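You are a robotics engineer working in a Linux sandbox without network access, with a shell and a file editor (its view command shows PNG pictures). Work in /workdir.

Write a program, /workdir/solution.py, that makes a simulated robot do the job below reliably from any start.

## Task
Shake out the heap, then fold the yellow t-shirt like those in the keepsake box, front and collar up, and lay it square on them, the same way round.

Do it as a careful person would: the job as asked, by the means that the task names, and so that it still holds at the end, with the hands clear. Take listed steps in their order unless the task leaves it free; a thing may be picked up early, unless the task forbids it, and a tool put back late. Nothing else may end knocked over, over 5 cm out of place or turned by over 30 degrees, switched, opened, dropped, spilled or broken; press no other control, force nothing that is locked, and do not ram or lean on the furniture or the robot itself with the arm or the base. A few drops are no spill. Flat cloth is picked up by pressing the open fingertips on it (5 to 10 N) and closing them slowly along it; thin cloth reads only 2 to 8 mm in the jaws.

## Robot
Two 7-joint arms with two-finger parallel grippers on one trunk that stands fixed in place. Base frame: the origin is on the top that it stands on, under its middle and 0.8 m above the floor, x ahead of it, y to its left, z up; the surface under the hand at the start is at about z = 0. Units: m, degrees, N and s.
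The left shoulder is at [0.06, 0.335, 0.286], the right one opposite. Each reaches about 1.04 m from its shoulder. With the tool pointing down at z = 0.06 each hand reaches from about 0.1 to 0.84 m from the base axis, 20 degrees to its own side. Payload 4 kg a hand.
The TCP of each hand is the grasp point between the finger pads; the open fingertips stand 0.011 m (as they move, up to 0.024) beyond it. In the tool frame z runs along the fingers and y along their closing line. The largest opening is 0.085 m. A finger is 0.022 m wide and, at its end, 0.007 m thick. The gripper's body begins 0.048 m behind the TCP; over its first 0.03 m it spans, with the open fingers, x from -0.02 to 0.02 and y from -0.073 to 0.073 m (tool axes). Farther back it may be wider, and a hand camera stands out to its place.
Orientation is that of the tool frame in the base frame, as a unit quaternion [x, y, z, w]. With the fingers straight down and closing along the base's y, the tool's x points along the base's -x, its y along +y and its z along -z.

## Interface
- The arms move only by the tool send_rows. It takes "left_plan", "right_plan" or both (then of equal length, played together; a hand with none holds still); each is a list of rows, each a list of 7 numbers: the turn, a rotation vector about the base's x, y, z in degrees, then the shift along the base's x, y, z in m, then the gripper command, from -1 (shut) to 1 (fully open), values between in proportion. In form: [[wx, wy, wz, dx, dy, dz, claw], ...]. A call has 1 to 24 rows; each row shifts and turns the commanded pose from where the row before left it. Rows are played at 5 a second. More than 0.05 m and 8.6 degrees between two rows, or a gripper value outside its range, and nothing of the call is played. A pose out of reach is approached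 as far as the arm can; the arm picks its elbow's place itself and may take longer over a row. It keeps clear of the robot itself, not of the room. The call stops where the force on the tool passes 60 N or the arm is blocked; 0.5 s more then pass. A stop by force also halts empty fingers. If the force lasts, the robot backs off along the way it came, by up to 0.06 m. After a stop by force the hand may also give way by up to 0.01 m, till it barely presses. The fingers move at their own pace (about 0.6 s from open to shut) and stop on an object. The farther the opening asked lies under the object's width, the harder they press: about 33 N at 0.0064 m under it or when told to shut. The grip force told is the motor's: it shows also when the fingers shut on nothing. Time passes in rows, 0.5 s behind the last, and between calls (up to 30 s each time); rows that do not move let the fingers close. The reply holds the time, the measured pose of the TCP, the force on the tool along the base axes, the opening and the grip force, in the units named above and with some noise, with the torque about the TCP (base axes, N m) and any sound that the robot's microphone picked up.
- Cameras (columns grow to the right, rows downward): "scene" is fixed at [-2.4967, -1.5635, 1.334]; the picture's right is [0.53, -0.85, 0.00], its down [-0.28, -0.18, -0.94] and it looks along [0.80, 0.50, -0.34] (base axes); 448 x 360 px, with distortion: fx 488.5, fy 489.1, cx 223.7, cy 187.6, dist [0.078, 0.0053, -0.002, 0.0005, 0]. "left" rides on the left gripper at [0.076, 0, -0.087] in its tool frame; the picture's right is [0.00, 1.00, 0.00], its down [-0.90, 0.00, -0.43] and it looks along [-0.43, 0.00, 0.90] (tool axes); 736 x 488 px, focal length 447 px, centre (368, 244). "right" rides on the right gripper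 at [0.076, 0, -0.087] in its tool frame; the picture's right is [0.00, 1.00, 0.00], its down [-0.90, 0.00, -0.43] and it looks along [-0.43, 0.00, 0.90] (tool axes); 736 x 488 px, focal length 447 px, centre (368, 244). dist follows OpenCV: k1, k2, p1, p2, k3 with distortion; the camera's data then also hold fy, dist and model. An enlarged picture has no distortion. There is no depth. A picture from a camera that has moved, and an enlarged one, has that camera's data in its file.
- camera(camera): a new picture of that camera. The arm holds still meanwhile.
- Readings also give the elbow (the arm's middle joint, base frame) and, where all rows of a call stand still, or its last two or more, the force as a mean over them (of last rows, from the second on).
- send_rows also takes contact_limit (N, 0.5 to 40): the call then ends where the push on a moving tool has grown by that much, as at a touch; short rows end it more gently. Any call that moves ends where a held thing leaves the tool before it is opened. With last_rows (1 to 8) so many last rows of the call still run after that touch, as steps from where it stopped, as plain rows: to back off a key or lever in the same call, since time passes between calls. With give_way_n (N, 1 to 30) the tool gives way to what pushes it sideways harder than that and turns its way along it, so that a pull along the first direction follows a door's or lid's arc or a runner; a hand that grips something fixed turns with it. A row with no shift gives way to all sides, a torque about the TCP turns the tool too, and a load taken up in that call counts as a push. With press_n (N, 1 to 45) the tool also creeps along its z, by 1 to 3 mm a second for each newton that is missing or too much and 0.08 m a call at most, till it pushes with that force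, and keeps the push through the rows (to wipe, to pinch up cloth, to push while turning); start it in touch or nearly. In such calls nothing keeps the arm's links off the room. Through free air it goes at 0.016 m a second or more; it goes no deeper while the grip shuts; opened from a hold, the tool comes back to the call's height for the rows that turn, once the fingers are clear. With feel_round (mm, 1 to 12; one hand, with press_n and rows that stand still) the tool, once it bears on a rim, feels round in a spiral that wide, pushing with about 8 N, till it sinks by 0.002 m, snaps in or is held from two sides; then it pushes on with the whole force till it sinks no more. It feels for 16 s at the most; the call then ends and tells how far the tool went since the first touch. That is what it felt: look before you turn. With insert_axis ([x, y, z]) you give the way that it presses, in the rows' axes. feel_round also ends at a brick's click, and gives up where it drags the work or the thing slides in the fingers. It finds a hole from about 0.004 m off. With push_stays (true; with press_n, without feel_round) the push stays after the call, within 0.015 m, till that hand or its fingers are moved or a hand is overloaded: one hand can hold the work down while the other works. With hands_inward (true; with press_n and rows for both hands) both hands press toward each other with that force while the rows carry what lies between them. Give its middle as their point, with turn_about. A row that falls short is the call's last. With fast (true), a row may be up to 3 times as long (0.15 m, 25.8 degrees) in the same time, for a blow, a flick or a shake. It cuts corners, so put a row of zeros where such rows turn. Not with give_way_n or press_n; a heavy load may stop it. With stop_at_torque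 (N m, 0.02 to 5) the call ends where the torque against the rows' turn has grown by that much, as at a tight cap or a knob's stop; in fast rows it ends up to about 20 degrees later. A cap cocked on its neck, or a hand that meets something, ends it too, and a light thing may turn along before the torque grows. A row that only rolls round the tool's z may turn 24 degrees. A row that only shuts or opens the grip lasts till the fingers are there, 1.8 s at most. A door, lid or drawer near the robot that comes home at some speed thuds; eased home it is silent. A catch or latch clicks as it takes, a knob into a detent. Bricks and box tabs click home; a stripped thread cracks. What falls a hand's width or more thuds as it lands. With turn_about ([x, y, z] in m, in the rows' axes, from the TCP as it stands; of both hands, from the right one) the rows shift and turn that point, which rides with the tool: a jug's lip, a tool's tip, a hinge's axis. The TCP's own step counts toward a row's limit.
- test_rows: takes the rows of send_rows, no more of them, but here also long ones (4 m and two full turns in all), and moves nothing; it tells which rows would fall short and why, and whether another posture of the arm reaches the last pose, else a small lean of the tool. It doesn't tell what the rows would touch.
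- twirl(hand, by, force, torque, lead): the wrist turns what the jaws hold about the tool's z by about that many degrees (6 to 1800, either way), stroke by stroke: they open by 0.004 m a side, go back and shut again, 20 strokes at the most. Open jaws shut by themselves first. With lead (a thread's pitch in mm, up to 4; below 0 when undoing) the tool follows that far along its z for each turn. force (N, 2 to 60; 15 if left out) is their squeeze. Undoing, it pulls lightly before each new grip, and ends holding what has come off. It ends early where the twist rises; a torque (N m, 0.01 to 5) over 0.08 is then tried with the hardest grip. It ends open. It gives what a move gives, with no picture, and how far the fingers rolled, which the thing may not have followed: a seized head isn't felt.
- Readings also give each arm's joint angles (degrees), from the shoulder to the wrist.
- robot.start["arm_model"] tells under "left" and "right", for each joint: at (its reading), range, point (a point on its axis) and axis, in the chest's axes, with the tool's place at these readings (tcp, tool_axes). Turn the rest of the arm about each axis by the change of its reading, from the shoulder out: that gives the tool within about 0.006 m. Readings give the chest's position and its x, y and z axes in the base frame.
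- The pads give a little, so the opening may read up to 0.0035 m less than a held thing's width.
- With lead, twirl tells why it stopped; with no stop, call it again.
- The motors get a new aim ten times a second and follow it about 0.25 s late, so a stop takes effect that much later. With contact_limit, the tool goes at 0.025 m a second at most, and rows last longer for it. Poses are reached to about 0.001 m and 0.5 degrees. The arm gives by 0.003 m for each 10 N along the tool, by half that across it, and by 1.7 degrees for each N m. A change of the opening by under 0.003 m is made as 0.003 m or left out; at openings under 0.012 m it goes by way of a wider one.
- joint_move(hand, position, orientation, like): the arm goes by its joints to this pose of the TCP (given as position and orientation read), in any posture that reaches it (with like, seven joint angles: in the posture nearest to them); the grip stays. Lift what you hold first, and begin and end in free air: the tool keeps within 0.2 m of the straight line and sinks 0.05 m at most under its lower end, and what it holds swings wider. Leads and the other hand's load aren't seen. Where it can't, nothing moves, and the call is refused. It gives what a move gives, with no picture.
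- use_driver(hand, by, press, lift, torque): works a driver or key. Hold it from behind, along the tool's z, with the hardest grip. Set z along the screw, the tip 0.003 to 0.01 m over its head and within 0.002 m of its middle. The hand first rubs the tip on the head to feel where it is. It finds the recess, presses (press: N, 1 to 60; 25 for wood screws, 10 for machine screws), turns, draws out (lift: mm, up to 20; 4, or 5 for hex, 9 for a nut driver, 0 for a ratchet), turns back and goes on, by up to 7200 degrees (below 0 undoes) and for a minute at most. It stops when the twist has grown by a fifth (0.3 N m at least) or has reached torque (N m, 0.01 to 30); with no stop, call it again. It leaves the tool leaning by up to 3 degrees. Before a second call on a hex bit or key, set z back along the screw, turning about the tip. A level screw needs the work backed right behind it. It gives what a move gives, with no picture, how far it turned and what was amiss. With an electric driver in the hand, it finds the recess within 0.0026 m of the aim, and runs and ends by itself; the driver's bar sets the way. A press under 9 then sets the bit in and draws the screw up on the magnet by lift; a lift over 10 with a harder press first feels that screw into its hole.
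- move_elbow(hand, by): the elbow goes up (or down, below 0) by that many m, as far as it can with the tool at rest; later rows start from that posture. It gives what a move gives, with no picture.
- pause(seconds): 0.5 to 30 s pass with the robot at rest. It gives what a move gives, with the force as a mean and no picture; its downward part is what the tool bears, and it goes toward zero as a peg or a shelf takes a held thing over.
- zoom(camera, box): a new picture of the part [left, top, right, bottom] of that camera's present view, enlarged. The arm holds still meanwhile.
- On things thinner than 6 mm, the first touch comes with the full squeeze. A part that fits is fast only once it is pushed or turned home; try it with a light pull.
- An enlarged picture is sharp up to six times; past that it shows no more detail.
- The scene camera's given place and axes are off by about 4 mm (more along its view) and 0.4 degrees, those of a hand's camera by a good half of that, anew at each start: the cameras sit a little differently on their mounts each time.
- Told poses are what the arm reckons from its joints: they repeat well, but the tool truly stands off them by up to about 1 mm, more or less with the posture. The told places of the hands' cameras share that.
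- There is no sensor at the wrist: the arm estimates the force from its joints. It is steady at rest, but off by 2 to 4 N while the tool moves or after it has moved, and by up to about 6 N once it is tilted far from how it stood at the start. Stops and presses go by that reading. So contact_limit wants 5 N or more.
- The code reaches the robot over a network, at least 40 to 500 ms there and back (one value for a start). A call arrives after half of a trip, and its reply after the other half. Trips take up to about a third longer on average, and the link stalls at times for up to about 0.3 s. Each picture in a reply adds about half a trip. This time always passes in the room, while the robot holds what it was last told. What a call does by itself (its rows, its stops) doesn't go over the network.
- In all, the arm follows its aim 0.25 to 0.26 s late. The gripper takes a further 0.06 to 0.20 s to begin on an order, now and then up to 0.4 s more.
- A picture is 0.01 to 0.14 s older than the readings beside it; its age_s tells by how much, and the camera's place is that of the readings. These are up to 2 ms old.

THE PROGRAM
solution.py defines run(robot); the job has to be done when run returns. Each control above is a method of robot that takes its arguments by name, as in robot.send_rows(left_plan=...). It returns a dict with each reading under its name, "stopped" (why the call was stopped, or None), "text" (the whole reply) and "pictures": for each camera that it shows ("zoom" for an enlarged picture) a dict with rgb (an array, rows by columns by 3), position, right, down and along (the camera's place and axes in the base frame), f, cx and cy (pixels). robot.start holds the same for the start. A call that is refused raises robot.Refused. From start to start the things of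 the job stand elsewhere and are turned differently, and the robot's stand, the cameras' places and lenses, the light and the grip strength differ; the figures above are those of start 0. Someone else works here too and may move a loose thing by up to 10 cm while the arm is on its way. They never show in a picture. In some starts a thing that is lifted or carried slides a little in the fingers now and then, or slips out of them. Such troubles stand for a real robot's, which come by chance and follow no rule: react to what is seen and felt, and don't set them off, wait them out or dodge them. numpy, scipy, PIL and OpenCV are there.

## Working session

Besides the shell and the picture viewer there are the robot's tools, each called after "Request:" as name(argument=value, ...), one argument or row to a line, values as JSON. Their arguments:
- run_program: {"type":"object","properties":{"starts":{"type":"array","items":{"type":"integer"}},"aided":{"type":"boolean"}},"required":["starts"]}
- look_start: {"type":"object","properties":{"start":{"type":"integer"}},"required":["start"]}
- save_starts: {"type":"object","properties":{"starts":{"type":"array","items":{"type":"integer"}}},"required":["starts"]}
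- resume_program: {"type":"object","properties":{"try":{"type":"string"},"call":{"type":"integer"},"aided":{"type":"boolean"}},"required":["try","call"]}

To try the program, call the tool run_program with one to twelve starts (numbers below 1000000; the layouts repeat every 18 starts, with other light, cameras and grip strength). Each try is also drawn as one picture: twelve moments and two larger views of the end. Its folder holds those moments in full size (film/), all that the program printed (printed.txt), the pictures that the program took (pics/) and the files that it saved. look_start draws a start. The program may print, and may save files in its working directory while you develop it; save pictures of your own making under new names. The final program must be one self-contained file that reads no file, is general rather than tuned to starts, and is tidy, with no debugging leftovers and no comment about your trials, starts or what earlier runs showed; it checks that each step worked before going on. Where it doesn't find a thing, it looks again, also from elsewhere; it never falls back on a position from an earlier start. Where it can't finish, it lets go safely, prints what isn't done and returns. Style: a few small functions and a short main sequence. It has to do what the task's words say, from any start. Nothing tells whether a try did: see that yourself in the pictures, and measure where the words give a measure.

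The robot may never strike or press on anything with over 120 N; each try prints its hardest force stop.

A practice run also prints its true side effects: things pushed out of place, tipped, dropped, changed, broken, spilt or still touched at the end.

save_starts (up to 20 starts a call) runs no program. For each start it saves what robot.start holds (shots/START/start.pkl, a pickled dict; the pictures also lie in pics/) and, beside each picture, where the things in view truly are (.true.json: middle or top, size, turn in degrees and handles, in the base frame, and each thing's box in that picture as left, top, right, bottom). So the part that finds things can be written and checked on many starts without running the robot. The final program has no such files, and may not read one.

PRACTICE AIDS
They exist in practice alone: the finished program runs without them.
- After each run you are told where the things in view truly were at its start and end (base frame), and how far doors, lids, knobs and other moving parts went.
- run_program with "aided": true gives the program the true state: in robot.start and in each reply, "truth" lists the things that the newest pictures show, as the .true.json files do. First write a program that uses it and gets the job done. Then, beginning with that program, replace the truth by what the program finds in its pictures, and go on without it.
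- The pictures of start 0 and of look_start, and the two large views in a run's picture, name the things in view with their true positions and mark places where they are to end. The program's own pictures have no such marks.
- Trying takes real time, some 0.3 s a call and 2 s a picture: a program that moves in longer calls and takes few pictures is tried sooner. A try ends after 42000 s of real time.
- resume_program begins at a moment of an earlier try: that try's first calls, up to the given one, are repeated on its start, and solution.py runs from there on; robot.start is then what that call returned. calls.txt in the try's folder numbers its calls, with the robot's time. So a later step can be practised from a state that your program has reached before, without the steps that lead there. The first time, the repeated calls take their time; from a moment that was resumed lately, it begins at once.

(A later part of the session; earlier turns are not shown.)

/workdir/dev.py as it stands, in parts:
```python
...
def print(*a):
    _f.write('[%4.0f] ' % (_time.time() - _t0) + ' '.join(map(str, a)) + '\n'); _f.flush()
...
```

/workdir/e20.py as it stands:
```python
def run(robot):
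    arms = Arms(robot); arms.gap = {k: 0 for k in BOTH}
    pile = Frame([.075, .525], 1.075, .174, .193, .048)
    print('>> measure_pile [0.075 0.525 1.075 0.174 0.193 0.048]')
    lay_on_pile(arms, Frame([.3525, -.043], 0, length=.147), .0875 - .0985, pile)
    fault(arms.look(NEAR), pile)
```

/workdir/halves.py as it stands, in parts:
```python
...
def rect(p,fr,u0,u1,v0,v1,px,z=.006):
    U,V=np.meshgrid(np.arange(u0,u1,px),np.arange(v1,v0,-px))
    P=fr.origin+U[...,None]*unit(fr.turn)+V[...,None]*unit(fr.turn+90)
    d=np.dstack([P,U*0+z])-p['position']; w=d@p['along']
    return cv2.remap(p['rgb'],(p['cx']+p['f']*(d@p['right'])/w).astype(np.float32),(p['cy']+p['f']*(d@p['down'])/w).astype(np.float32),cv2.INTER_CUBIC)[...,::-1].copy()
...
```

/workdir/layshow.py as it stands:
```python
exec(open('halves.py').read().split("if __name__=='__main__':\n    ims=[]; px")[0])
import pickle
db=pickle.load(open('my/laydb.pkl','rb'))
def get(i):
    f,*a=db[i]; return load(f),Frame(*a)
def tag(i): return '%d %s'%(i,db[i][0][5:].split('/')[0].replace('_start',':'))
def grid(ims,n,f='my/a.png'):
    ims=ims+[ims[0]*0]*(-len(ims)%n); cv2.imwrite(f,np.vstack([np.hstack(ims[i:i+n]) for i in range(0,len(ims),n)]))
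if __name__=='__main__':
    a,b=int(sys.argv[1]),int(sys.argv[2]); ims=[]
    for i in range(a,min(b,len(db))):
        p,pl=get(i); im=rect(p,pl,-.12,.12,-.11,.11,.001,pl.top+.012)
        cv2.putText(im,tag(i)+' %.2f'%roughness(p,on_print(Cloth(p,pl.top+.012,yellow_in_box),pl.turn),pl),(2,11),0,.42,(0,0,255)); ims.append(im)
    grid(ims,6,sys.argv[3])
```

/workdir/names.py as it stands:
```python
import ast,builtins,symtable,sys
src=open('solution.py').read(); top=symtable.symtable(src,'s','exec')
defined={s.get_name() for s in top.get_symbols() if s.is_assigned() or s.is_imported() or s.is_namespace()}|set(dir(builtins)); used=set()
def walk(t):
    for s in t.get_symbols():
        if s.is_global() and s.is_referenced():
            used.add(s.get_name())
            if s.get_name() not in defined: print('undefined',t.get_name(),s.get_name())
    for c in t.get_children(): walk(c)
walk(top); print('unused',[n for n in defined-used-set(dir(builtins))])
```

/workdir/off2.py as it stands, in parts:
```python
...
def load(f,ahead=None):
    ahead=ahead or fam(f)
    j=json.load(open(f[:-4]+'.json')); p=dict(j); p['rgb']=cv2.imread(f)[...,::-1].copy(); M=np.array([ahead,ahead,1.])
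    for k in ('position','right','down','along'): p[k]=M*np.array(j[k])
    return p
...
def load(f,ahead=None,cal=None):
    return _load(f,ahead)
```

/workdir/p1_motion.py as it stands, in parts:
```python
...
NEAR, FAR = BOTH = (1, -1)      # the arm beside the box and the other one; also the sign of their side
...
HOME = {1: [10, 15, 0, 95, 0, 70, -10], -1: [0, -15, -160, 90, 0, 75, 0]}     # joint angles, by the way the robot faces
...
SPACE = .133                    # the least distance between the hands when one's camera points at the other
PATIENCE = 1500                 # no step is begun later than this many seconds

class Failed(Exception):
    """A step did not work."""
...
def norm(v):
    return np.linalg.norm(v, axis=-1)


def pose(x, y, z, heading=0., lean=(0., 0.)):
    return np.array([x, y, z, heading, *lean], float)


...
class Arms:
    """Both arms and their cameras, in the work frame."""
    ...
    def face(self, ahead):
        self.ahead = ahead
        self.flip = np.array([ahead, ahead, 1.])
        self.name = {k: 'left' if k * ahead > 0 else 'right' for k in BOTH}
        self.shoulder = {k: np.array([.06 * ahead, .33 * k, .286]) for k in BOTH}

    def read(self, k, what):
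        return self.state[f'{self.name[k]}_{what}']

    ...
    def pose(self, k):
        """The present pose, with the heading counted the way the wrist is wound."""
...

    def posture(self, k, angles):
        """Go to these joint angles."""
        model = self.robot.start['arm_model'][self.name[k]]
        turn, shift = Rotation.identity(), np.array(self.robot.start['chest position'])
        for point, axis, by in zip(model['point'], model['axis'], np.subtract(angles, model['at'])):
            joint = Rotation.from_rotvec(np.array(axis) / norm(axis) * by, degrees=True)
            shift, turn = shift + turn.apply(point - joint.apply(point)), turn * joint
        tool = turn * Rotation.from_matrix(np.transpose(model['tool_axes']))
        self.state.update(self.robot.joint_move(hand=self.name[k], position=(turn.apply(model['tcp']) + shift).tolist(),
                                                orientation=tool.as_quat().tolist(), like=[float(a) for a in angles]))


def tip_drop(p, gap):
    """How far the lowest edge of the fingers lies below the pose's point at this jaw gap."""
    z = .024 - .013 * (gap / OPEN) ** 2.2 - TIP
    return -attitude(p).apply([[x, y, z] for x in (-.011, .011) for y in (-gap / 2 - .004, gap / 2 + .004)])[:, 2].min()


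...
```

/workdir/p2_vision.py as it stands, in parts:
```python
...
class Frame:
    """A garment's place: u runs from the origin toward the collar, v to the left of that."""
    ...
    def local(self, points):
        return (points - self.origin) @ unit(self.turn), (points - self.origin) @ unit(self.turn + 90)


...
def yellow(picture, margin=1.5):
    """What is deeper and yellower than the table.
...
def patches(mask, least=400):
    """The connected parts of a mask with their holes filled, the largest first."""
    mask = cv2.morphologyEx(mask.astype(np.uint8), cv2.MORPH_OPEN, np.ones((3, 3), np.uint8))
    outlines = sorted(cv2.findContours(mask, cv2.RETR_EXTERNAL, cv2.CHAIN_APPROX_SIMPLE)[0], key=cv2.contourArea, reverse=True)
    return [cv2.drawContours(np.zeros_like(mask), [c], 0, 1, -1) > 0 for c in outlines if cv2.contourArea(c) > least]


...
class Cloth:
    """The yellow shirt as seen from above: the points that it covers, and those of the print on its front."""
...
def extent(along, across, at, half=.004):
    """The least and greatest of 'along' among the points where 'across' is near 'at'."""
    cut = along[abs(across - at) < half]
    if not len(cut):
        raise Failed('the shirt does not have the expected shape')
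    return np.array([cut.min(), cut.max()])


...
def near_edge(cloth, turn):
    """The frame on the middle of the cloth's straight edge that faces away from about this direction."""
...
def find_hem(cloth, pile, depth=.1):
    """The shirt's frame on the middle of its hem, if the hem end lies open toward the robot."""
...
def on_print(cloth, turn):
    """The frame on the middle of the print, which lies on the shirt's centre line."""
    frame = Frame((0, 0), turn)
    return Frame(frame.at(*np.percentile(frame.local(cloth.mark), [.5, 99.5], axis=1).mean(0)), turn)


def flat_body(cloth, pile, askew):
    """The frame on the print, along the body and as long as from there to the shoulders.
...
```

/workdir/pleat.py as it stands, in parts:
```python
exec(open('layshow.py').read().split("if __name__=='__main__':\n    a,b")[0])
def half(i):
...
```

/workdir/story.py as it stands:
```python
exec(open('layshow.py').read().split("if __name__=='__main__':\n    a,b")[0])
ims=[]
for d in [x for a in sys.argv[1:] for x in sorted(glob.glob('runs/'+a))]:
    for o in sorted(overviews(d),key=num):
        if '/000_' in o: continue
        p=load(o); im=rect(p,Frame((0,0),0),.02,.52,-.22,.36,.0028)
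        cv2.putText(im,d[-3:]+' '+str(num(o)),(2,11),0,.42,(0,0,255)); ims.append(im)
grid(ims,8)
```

View /workdir/my/a.png

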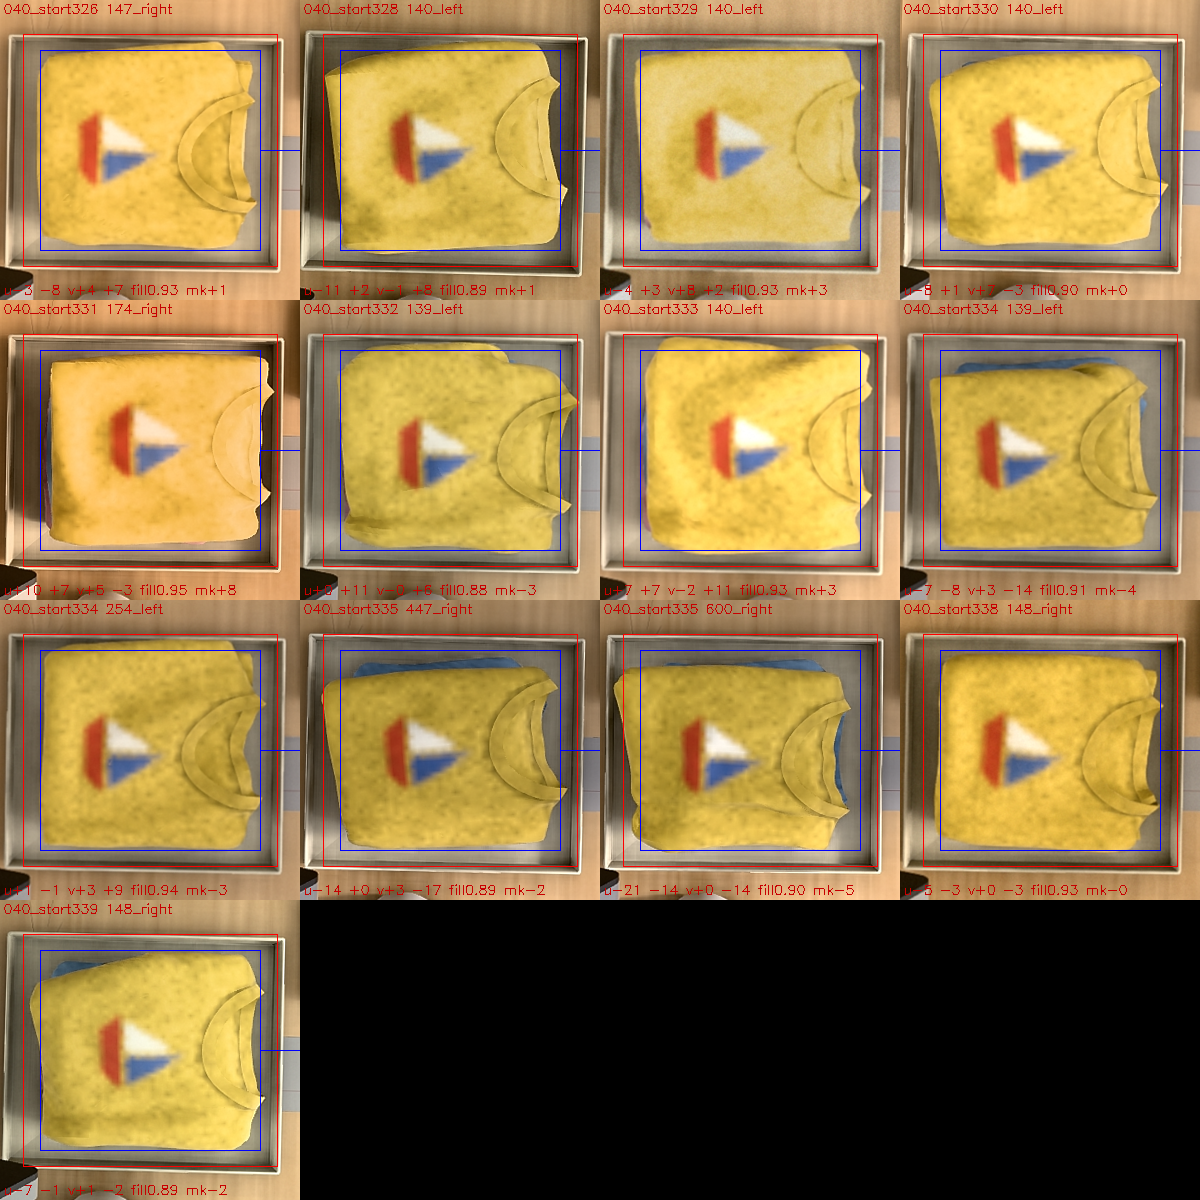

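```bash
cd /workdir && cat mk2.sh; python3 story.py '040_start335'; grep -n "arm_model" e1*.py e20.py d*.py dev.py | head -5 | cut -c1-200
```

```text
#!/bin/bash
cat p1_motion.py p2_vision.py p3_steps.py > solution.py
if [ -n "$1" ]; then cat dev.py "$@" >> solution.py; fi
python3 -c "import ast;ast.parse(open('solution.py').read())"
```

View /workdir/my/a.png

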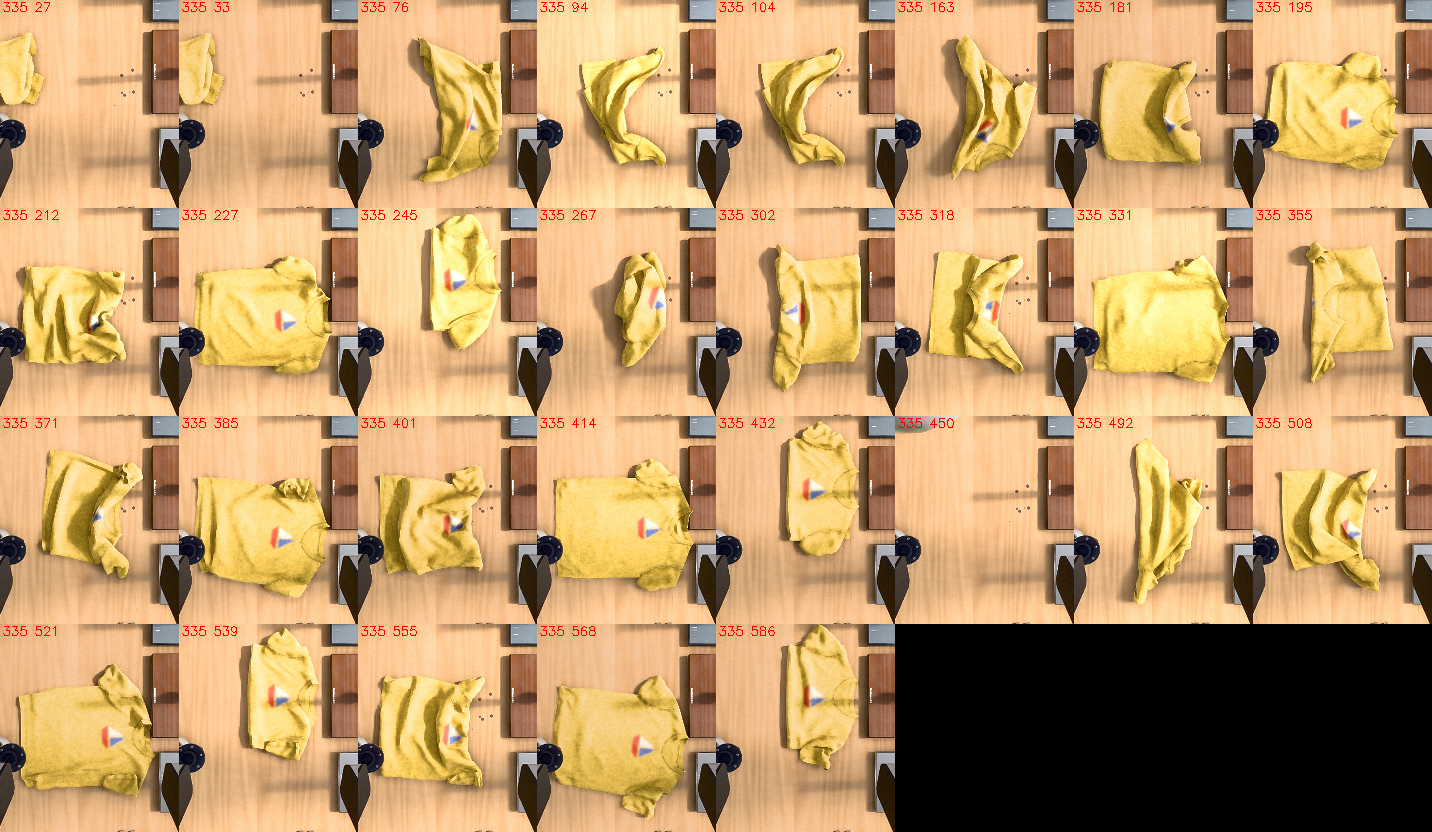

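Request:
save_starts(
  starts=[327],
)

```text
shots/327: start.pkl, pics/000_scene.true.json, pics/000_right.true.json, pics/000_left.true.json
```

```bash
cd /workdir && cat > s335.py <<'E'
exec(open('layshow.py').read().split("if __name__=='__main__':\n    a,b")[0])
ims=[]; pile=Frame((0,0),0,.172,.191)
for n in (195,385,414,521,568,245,432,539,586):
    p=load(glob.glob('runs/040_start335/pics/%d_*.png'%n)[0]); c=Cloth(p,.006); m=patches(yellow(p))[0]
    im=p['rgb'].copy(); cv2.drawContours(im,cv2.findContours(m.astype(np.uint8),cv2.RETR_EXTERNAL,cv2.CHAIN_APPROX_NONE)[0],-1,(0,0,255),1)
    q=dict(p,rgb=im); x,y=c.points.mean(0); im=rect(q,Frame((x,y),0),-.2,.2195,-.23,.23,.0015)
    cv2.putText(im,str(n),(2,12),0,.5,(0,0,255)); ims.append(im)
    if n in (245,432,539,586):
        h=near_edge(c,0); ch,mid=h.local(on_print(c,h.turn).origin); u,v=h.local(c.points); print(n,'len %.3f chest %.3f turn %.1f'%(h.length,ch,h.turn),extent(u,v,mid-.085),'sleeves %.3f %.3f'%(mid-v.min(),v.max()-mid))
    else:
        hem=find_hem(c,pile); b=flat_body(c,pile,90); print(n,hem and 'hem w %.3f l %.3f turn %.1f'%(hem.width,hem.length,hem.turn),b and 'askew %.1f'%(b.turn-hem.turn))
grid(ims,5)
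E
python3 s335.py
python3 - <<'E'
import pickle,numpy as np
s=pickle.load(open('/workdir/shots/327/start.pkl','rb'))
tol=lambda o:{k:tol(v) for k,v in o.items()} if isinstance(o,dict) else np.array(o).tolist()
open('/workdir/e21.py','w').write('''
MODEL=%r
CHEST=%r
def run(robot):
    robot.start['arm_model']=MODEL; robot.start['chest position']=CHEST
    arms=Arms(robot); arms.face(-1)
    for k in BOTH: print(k,arms.read(k,'joint angles'),arms.pose(k).round(3))
    for name,angles in (('home',HOME[-1]),('again',HOME[-1]),('half',(np.array(arms.read(FAR,'joint angles'))+HOME[-1])/2),('home',HOME[-1])):
        try:
            arms.posture(FAR,angles); print(name,'ok',arms.read(FAR,'joint angles'),arms.state['t'])
        except robot.Refused as e: print(name,'refused',e)
'''%(tol(s['arm_model']),tol(s['chest position'])))
print({k:v['range'] for k,v in tol(s['arm_model']).items()})
E
cat p1_motion.py p2_vision.py p3_steps.py e21.py > solution.py; python3 -c "import ast;ast.parse(open('solution.py').read())"; tail -3 solution.py
```

```text
195 hem w 0.269 l 0.358 turn -1.8 askew -7.4
385 hem w 0.281 l 0.369 turn 1.3 askew -10.2
414 hem w 0.282 l 0.388 turn 1.4 askew -1.6
521 hem w 0.277 l 0.378 turn -1.0 askew 2.7
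568 hem w 0.280 l 0.379 turn -2.4 askew -5.0
245 len 0.222 chest 0.067 turn -1.4 [-0.     0.177] sleeves 0.192 0.193
432 len 0.203 chest 0.071 turn -2.0 [0.001 0.185] sleeves 0.187 0.193
539 len 0.198 chest 0.083 turn -0.5 [-0.     0.181] sleeves 0.179 0.192
586 len 0.203 chest 0.074 turn 0.3 [-0.001  0.185] sleeves 0.206 0.202
{'left': [[-175.0, 175.0], [-126.0, 126.0], [-175.0, 175.0], [2.0, 145.0], [-175.0, 175.0], [-117.0, 117.0], [-175.0, 175.0]], 'right': [[-175.0, 175.0], [-126.0, 126.0], [-175.0, 175.0], [2.0, 145.0], [-175.0, 175.0], [-117.0, 117.0], [-175.0, 175.0]]}
        try:
            arms.posture(FAR,angles); print(name,'ok',arms.read(FAR,'joint angles'),arms.state['t'])
        except robot.Refused as e: print(name,'refused',e)
```

View /workdir/my/a.png

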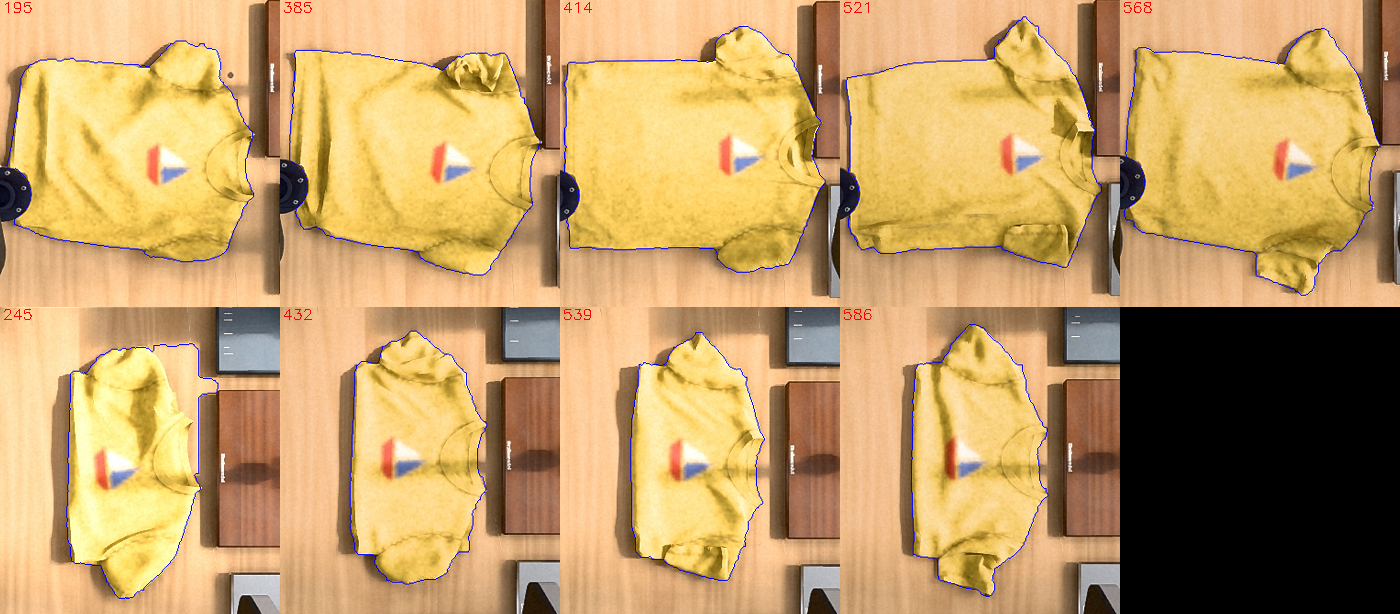

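Request:
resume_program(
  try="040_start327",
  call=16,
)

```text
start 327: the program ran to its end; ended at 62 s after 4 calls; force stops 0; side effects: none; picture: runs/042_start327/film.png
truly, at the start (base frame, m): small yellow t-shirt middle [-0.009, -0.164, 0.023], its own corners (two of the hem, then the upper outer ends) [[-0.083, -0.218, 0.002], [0.005, -0.244, 0.015], [0.077, -0.223, 0.011], [-0.081, -0.085, 0.001]], the middle of its top edge [0.103, -0.153, 0.015], 24% lying open
truly, at the end (base frame, m): small yellow t-shirt middle [-0.009, -0.164, 0.023], its own corners (two of the hem, then the upper outer ends) [[-0.083, -0.218, 0.002], [0.005, -0.244, 0.015], [0.077, -0.223, 0.011], [-0.081, -0.085, 0.001]], the middle of its top edge [0.103, -0.153, 0.015], 24% lying open; staple strip middle [-0.36, 0.24, 0.003], turned -90.0 degrees; staple strip middle [-0.39, 0.24, 0.003], turned -90.0 degrees; embossing press lever middle [-0.576, -0.16, 0.118], turned to -0.0 degrees (shut 0.0, open 48.0); booklet stapler lever middle [-0.57, 0.08, 0.102], turned to -0.0 degrees (shut 0.0, open 48.0); embossing press middle [-0.548, -0.16, 0.036], turned 90.0 degrees; booklet stapler middle [-0.547, 0.08, 0.034], turned 90.0 degrees; staple tray middle [-0.608, 0.151, 0.022], slid to 0.0 (shut 0.0, open 0.048); rubber stamp middle [-0.32, -0.51, 0.039], turned -90.0 degrees; hole punch middle [-0.548, -0.42, 0.034], turned 90.0 degrees; loan card middle [-0.18, -0.5, 0.001], turned 0.0 degrees
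truly, parts that move: embossing press lever turns from 0 (shut) to 48 (open) degrees: -0 at the start, -0 to -0 on the way, -0 at the end; hole punch lever turns from 0 (shut) to 48 (open) degrees: -0 at the start, -0 to -0 on the way, -0 at the end; booklet stapler lever turns from 0 (shut) to 48 (open) degrees: -0 at the start, -0 to -0 on the way, -0 at the end; staple tray slides from 0 (shut) to 48 (open) mm: 0 at the start, 0 to 0 on the way, 0 at the end
1 [4.6, -15.7, -153.9, 89.7, -1.7, 75.3, 1.5] [  0.333   0.217   0.283 -19.471  -1.117  -5.156]
-1 [27.3, -0.9, -132.0, 39.3, -0.5, 60.2, -0.1] [ 0.442 -0.173  0.889 19.981 74.983 27.612]
home refused it found no way there; nothing moved
again refused it found no way there; nothing moved
half ok [17.5, -8.2, -141.2, 64.9, -1.4, 67.4, 0.8] 59.1
home ok [4.2, -15.6, -154.3, 89.9, -1.7, 75.1, 1.5] 61.4
```

```bash
cd /workdir && python3 - <<'E'
s=open('p1_motion.py').read()
old=s[s.index('    def posture(self'):s.index('def tip_drop')]
new='''    def posture(self, k, angles, halvings=3):
        """Go to these joint angles, in shorter stretches if the robot finds no way there."""
        model = self.robot.start['arm_model'][self.name[k]]
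        turn, shift = Rotation.identity(), np.array(self.robot.start['chest position'])
        for point, axis, by in zip(model['point'], model['axis'], np.subtract(angles, model['at'])):
            joint = Rotation.from_rotvec(np.array(axis) / norm(axis) * by, degrees=True)
            shift, turn = shift + turn.apply(point - joint.apply(point)), turn * joint
        tool = turn * Rotation.from_matrix(np.transpose(model['tool_axes']))
        try:
            self.state.update(self.robot.joint_move(hand=self.name[k], position=(turn.apply(model['tcp']) + shift).tolist(),
                                                    orientation=tool.as_quat().tolist(), like=[float(a) for a in angles]))
        except self.robot.Refused:
            if not halvings:
                raise Failed('an arm found no way to its posture')
            for goal in (np.add(self.read(k, 'joint angles'), angles) / 2, angles):
                self.posture(k, goal, halvings - 1)


'''
s=s.replace(old,new); assert 'PATIENCE = 1500' in s; s=s.replace('PATIENCE = 1500','PATIENCE = 1800'); open('p1_motion.py','w').write(s)
E
./mk2.sh; python3 names.py; diff solution.py my/solution_040.py; grep -n "MODEL\|open(\|truth" solution.py; tail -12 solution.py; ls runs | grep -E 'start3[45][0-9]$'
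```

```text
unused ['run']
18c18
< PATIENCE = 1800                 # no step is begun later than this many seconds
---
> PATIENCE = 1500                 # no step is begun later than this many seconds
157,158c157,158
<     def posture(self, k, angles, halvings=3):
<         """Go to these joint angles, in shorter stretches if the robot finds no way there."""
---
>     def posture(self, k, angles):
>         """Go to these joint angles."""
165,172c165,166
<         try:
<             self.state.update(self.robot.joint_move(hand=self.name[k], position=(turn.apply(model['tcp']) + shift).tolist(),
<                                                     orientation=tool.as_quat().tolist(), like=[float(a) for a in angles]))
<         except self.robot.Refused:
<             if not halvings:
<                 raise Failed('an arm found no way to its posture')
<             for goal in (np.add(self.read(k, 'joint angles'), angles) / 2, angles):
<                 self.posture(k, goal, halvings - 1)
---
>         self.state.update(self.robot.joint_move(hand=self.name[k], position=(turn.apply(model['tcp']) + shift).tolist(),
>                                                 orientation=tool.as_quat().tolist(), like=[float(a) for a in angles]))
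    return 'it would not lie flat and fold neatly'


def run(robot):
    arms = Arms(robot)
    try:
        amiss = work(arms, find_box(arms))
    except (Failed, robot.Refused) as why:
        amiss = why
        put_down(arms)
    print(f'Not done: the yellow t-shirt is not neatly folded on the pile, because {amiss}.' if amiss
          else 'The yellow t-shirt lies folded on the pile.')
```

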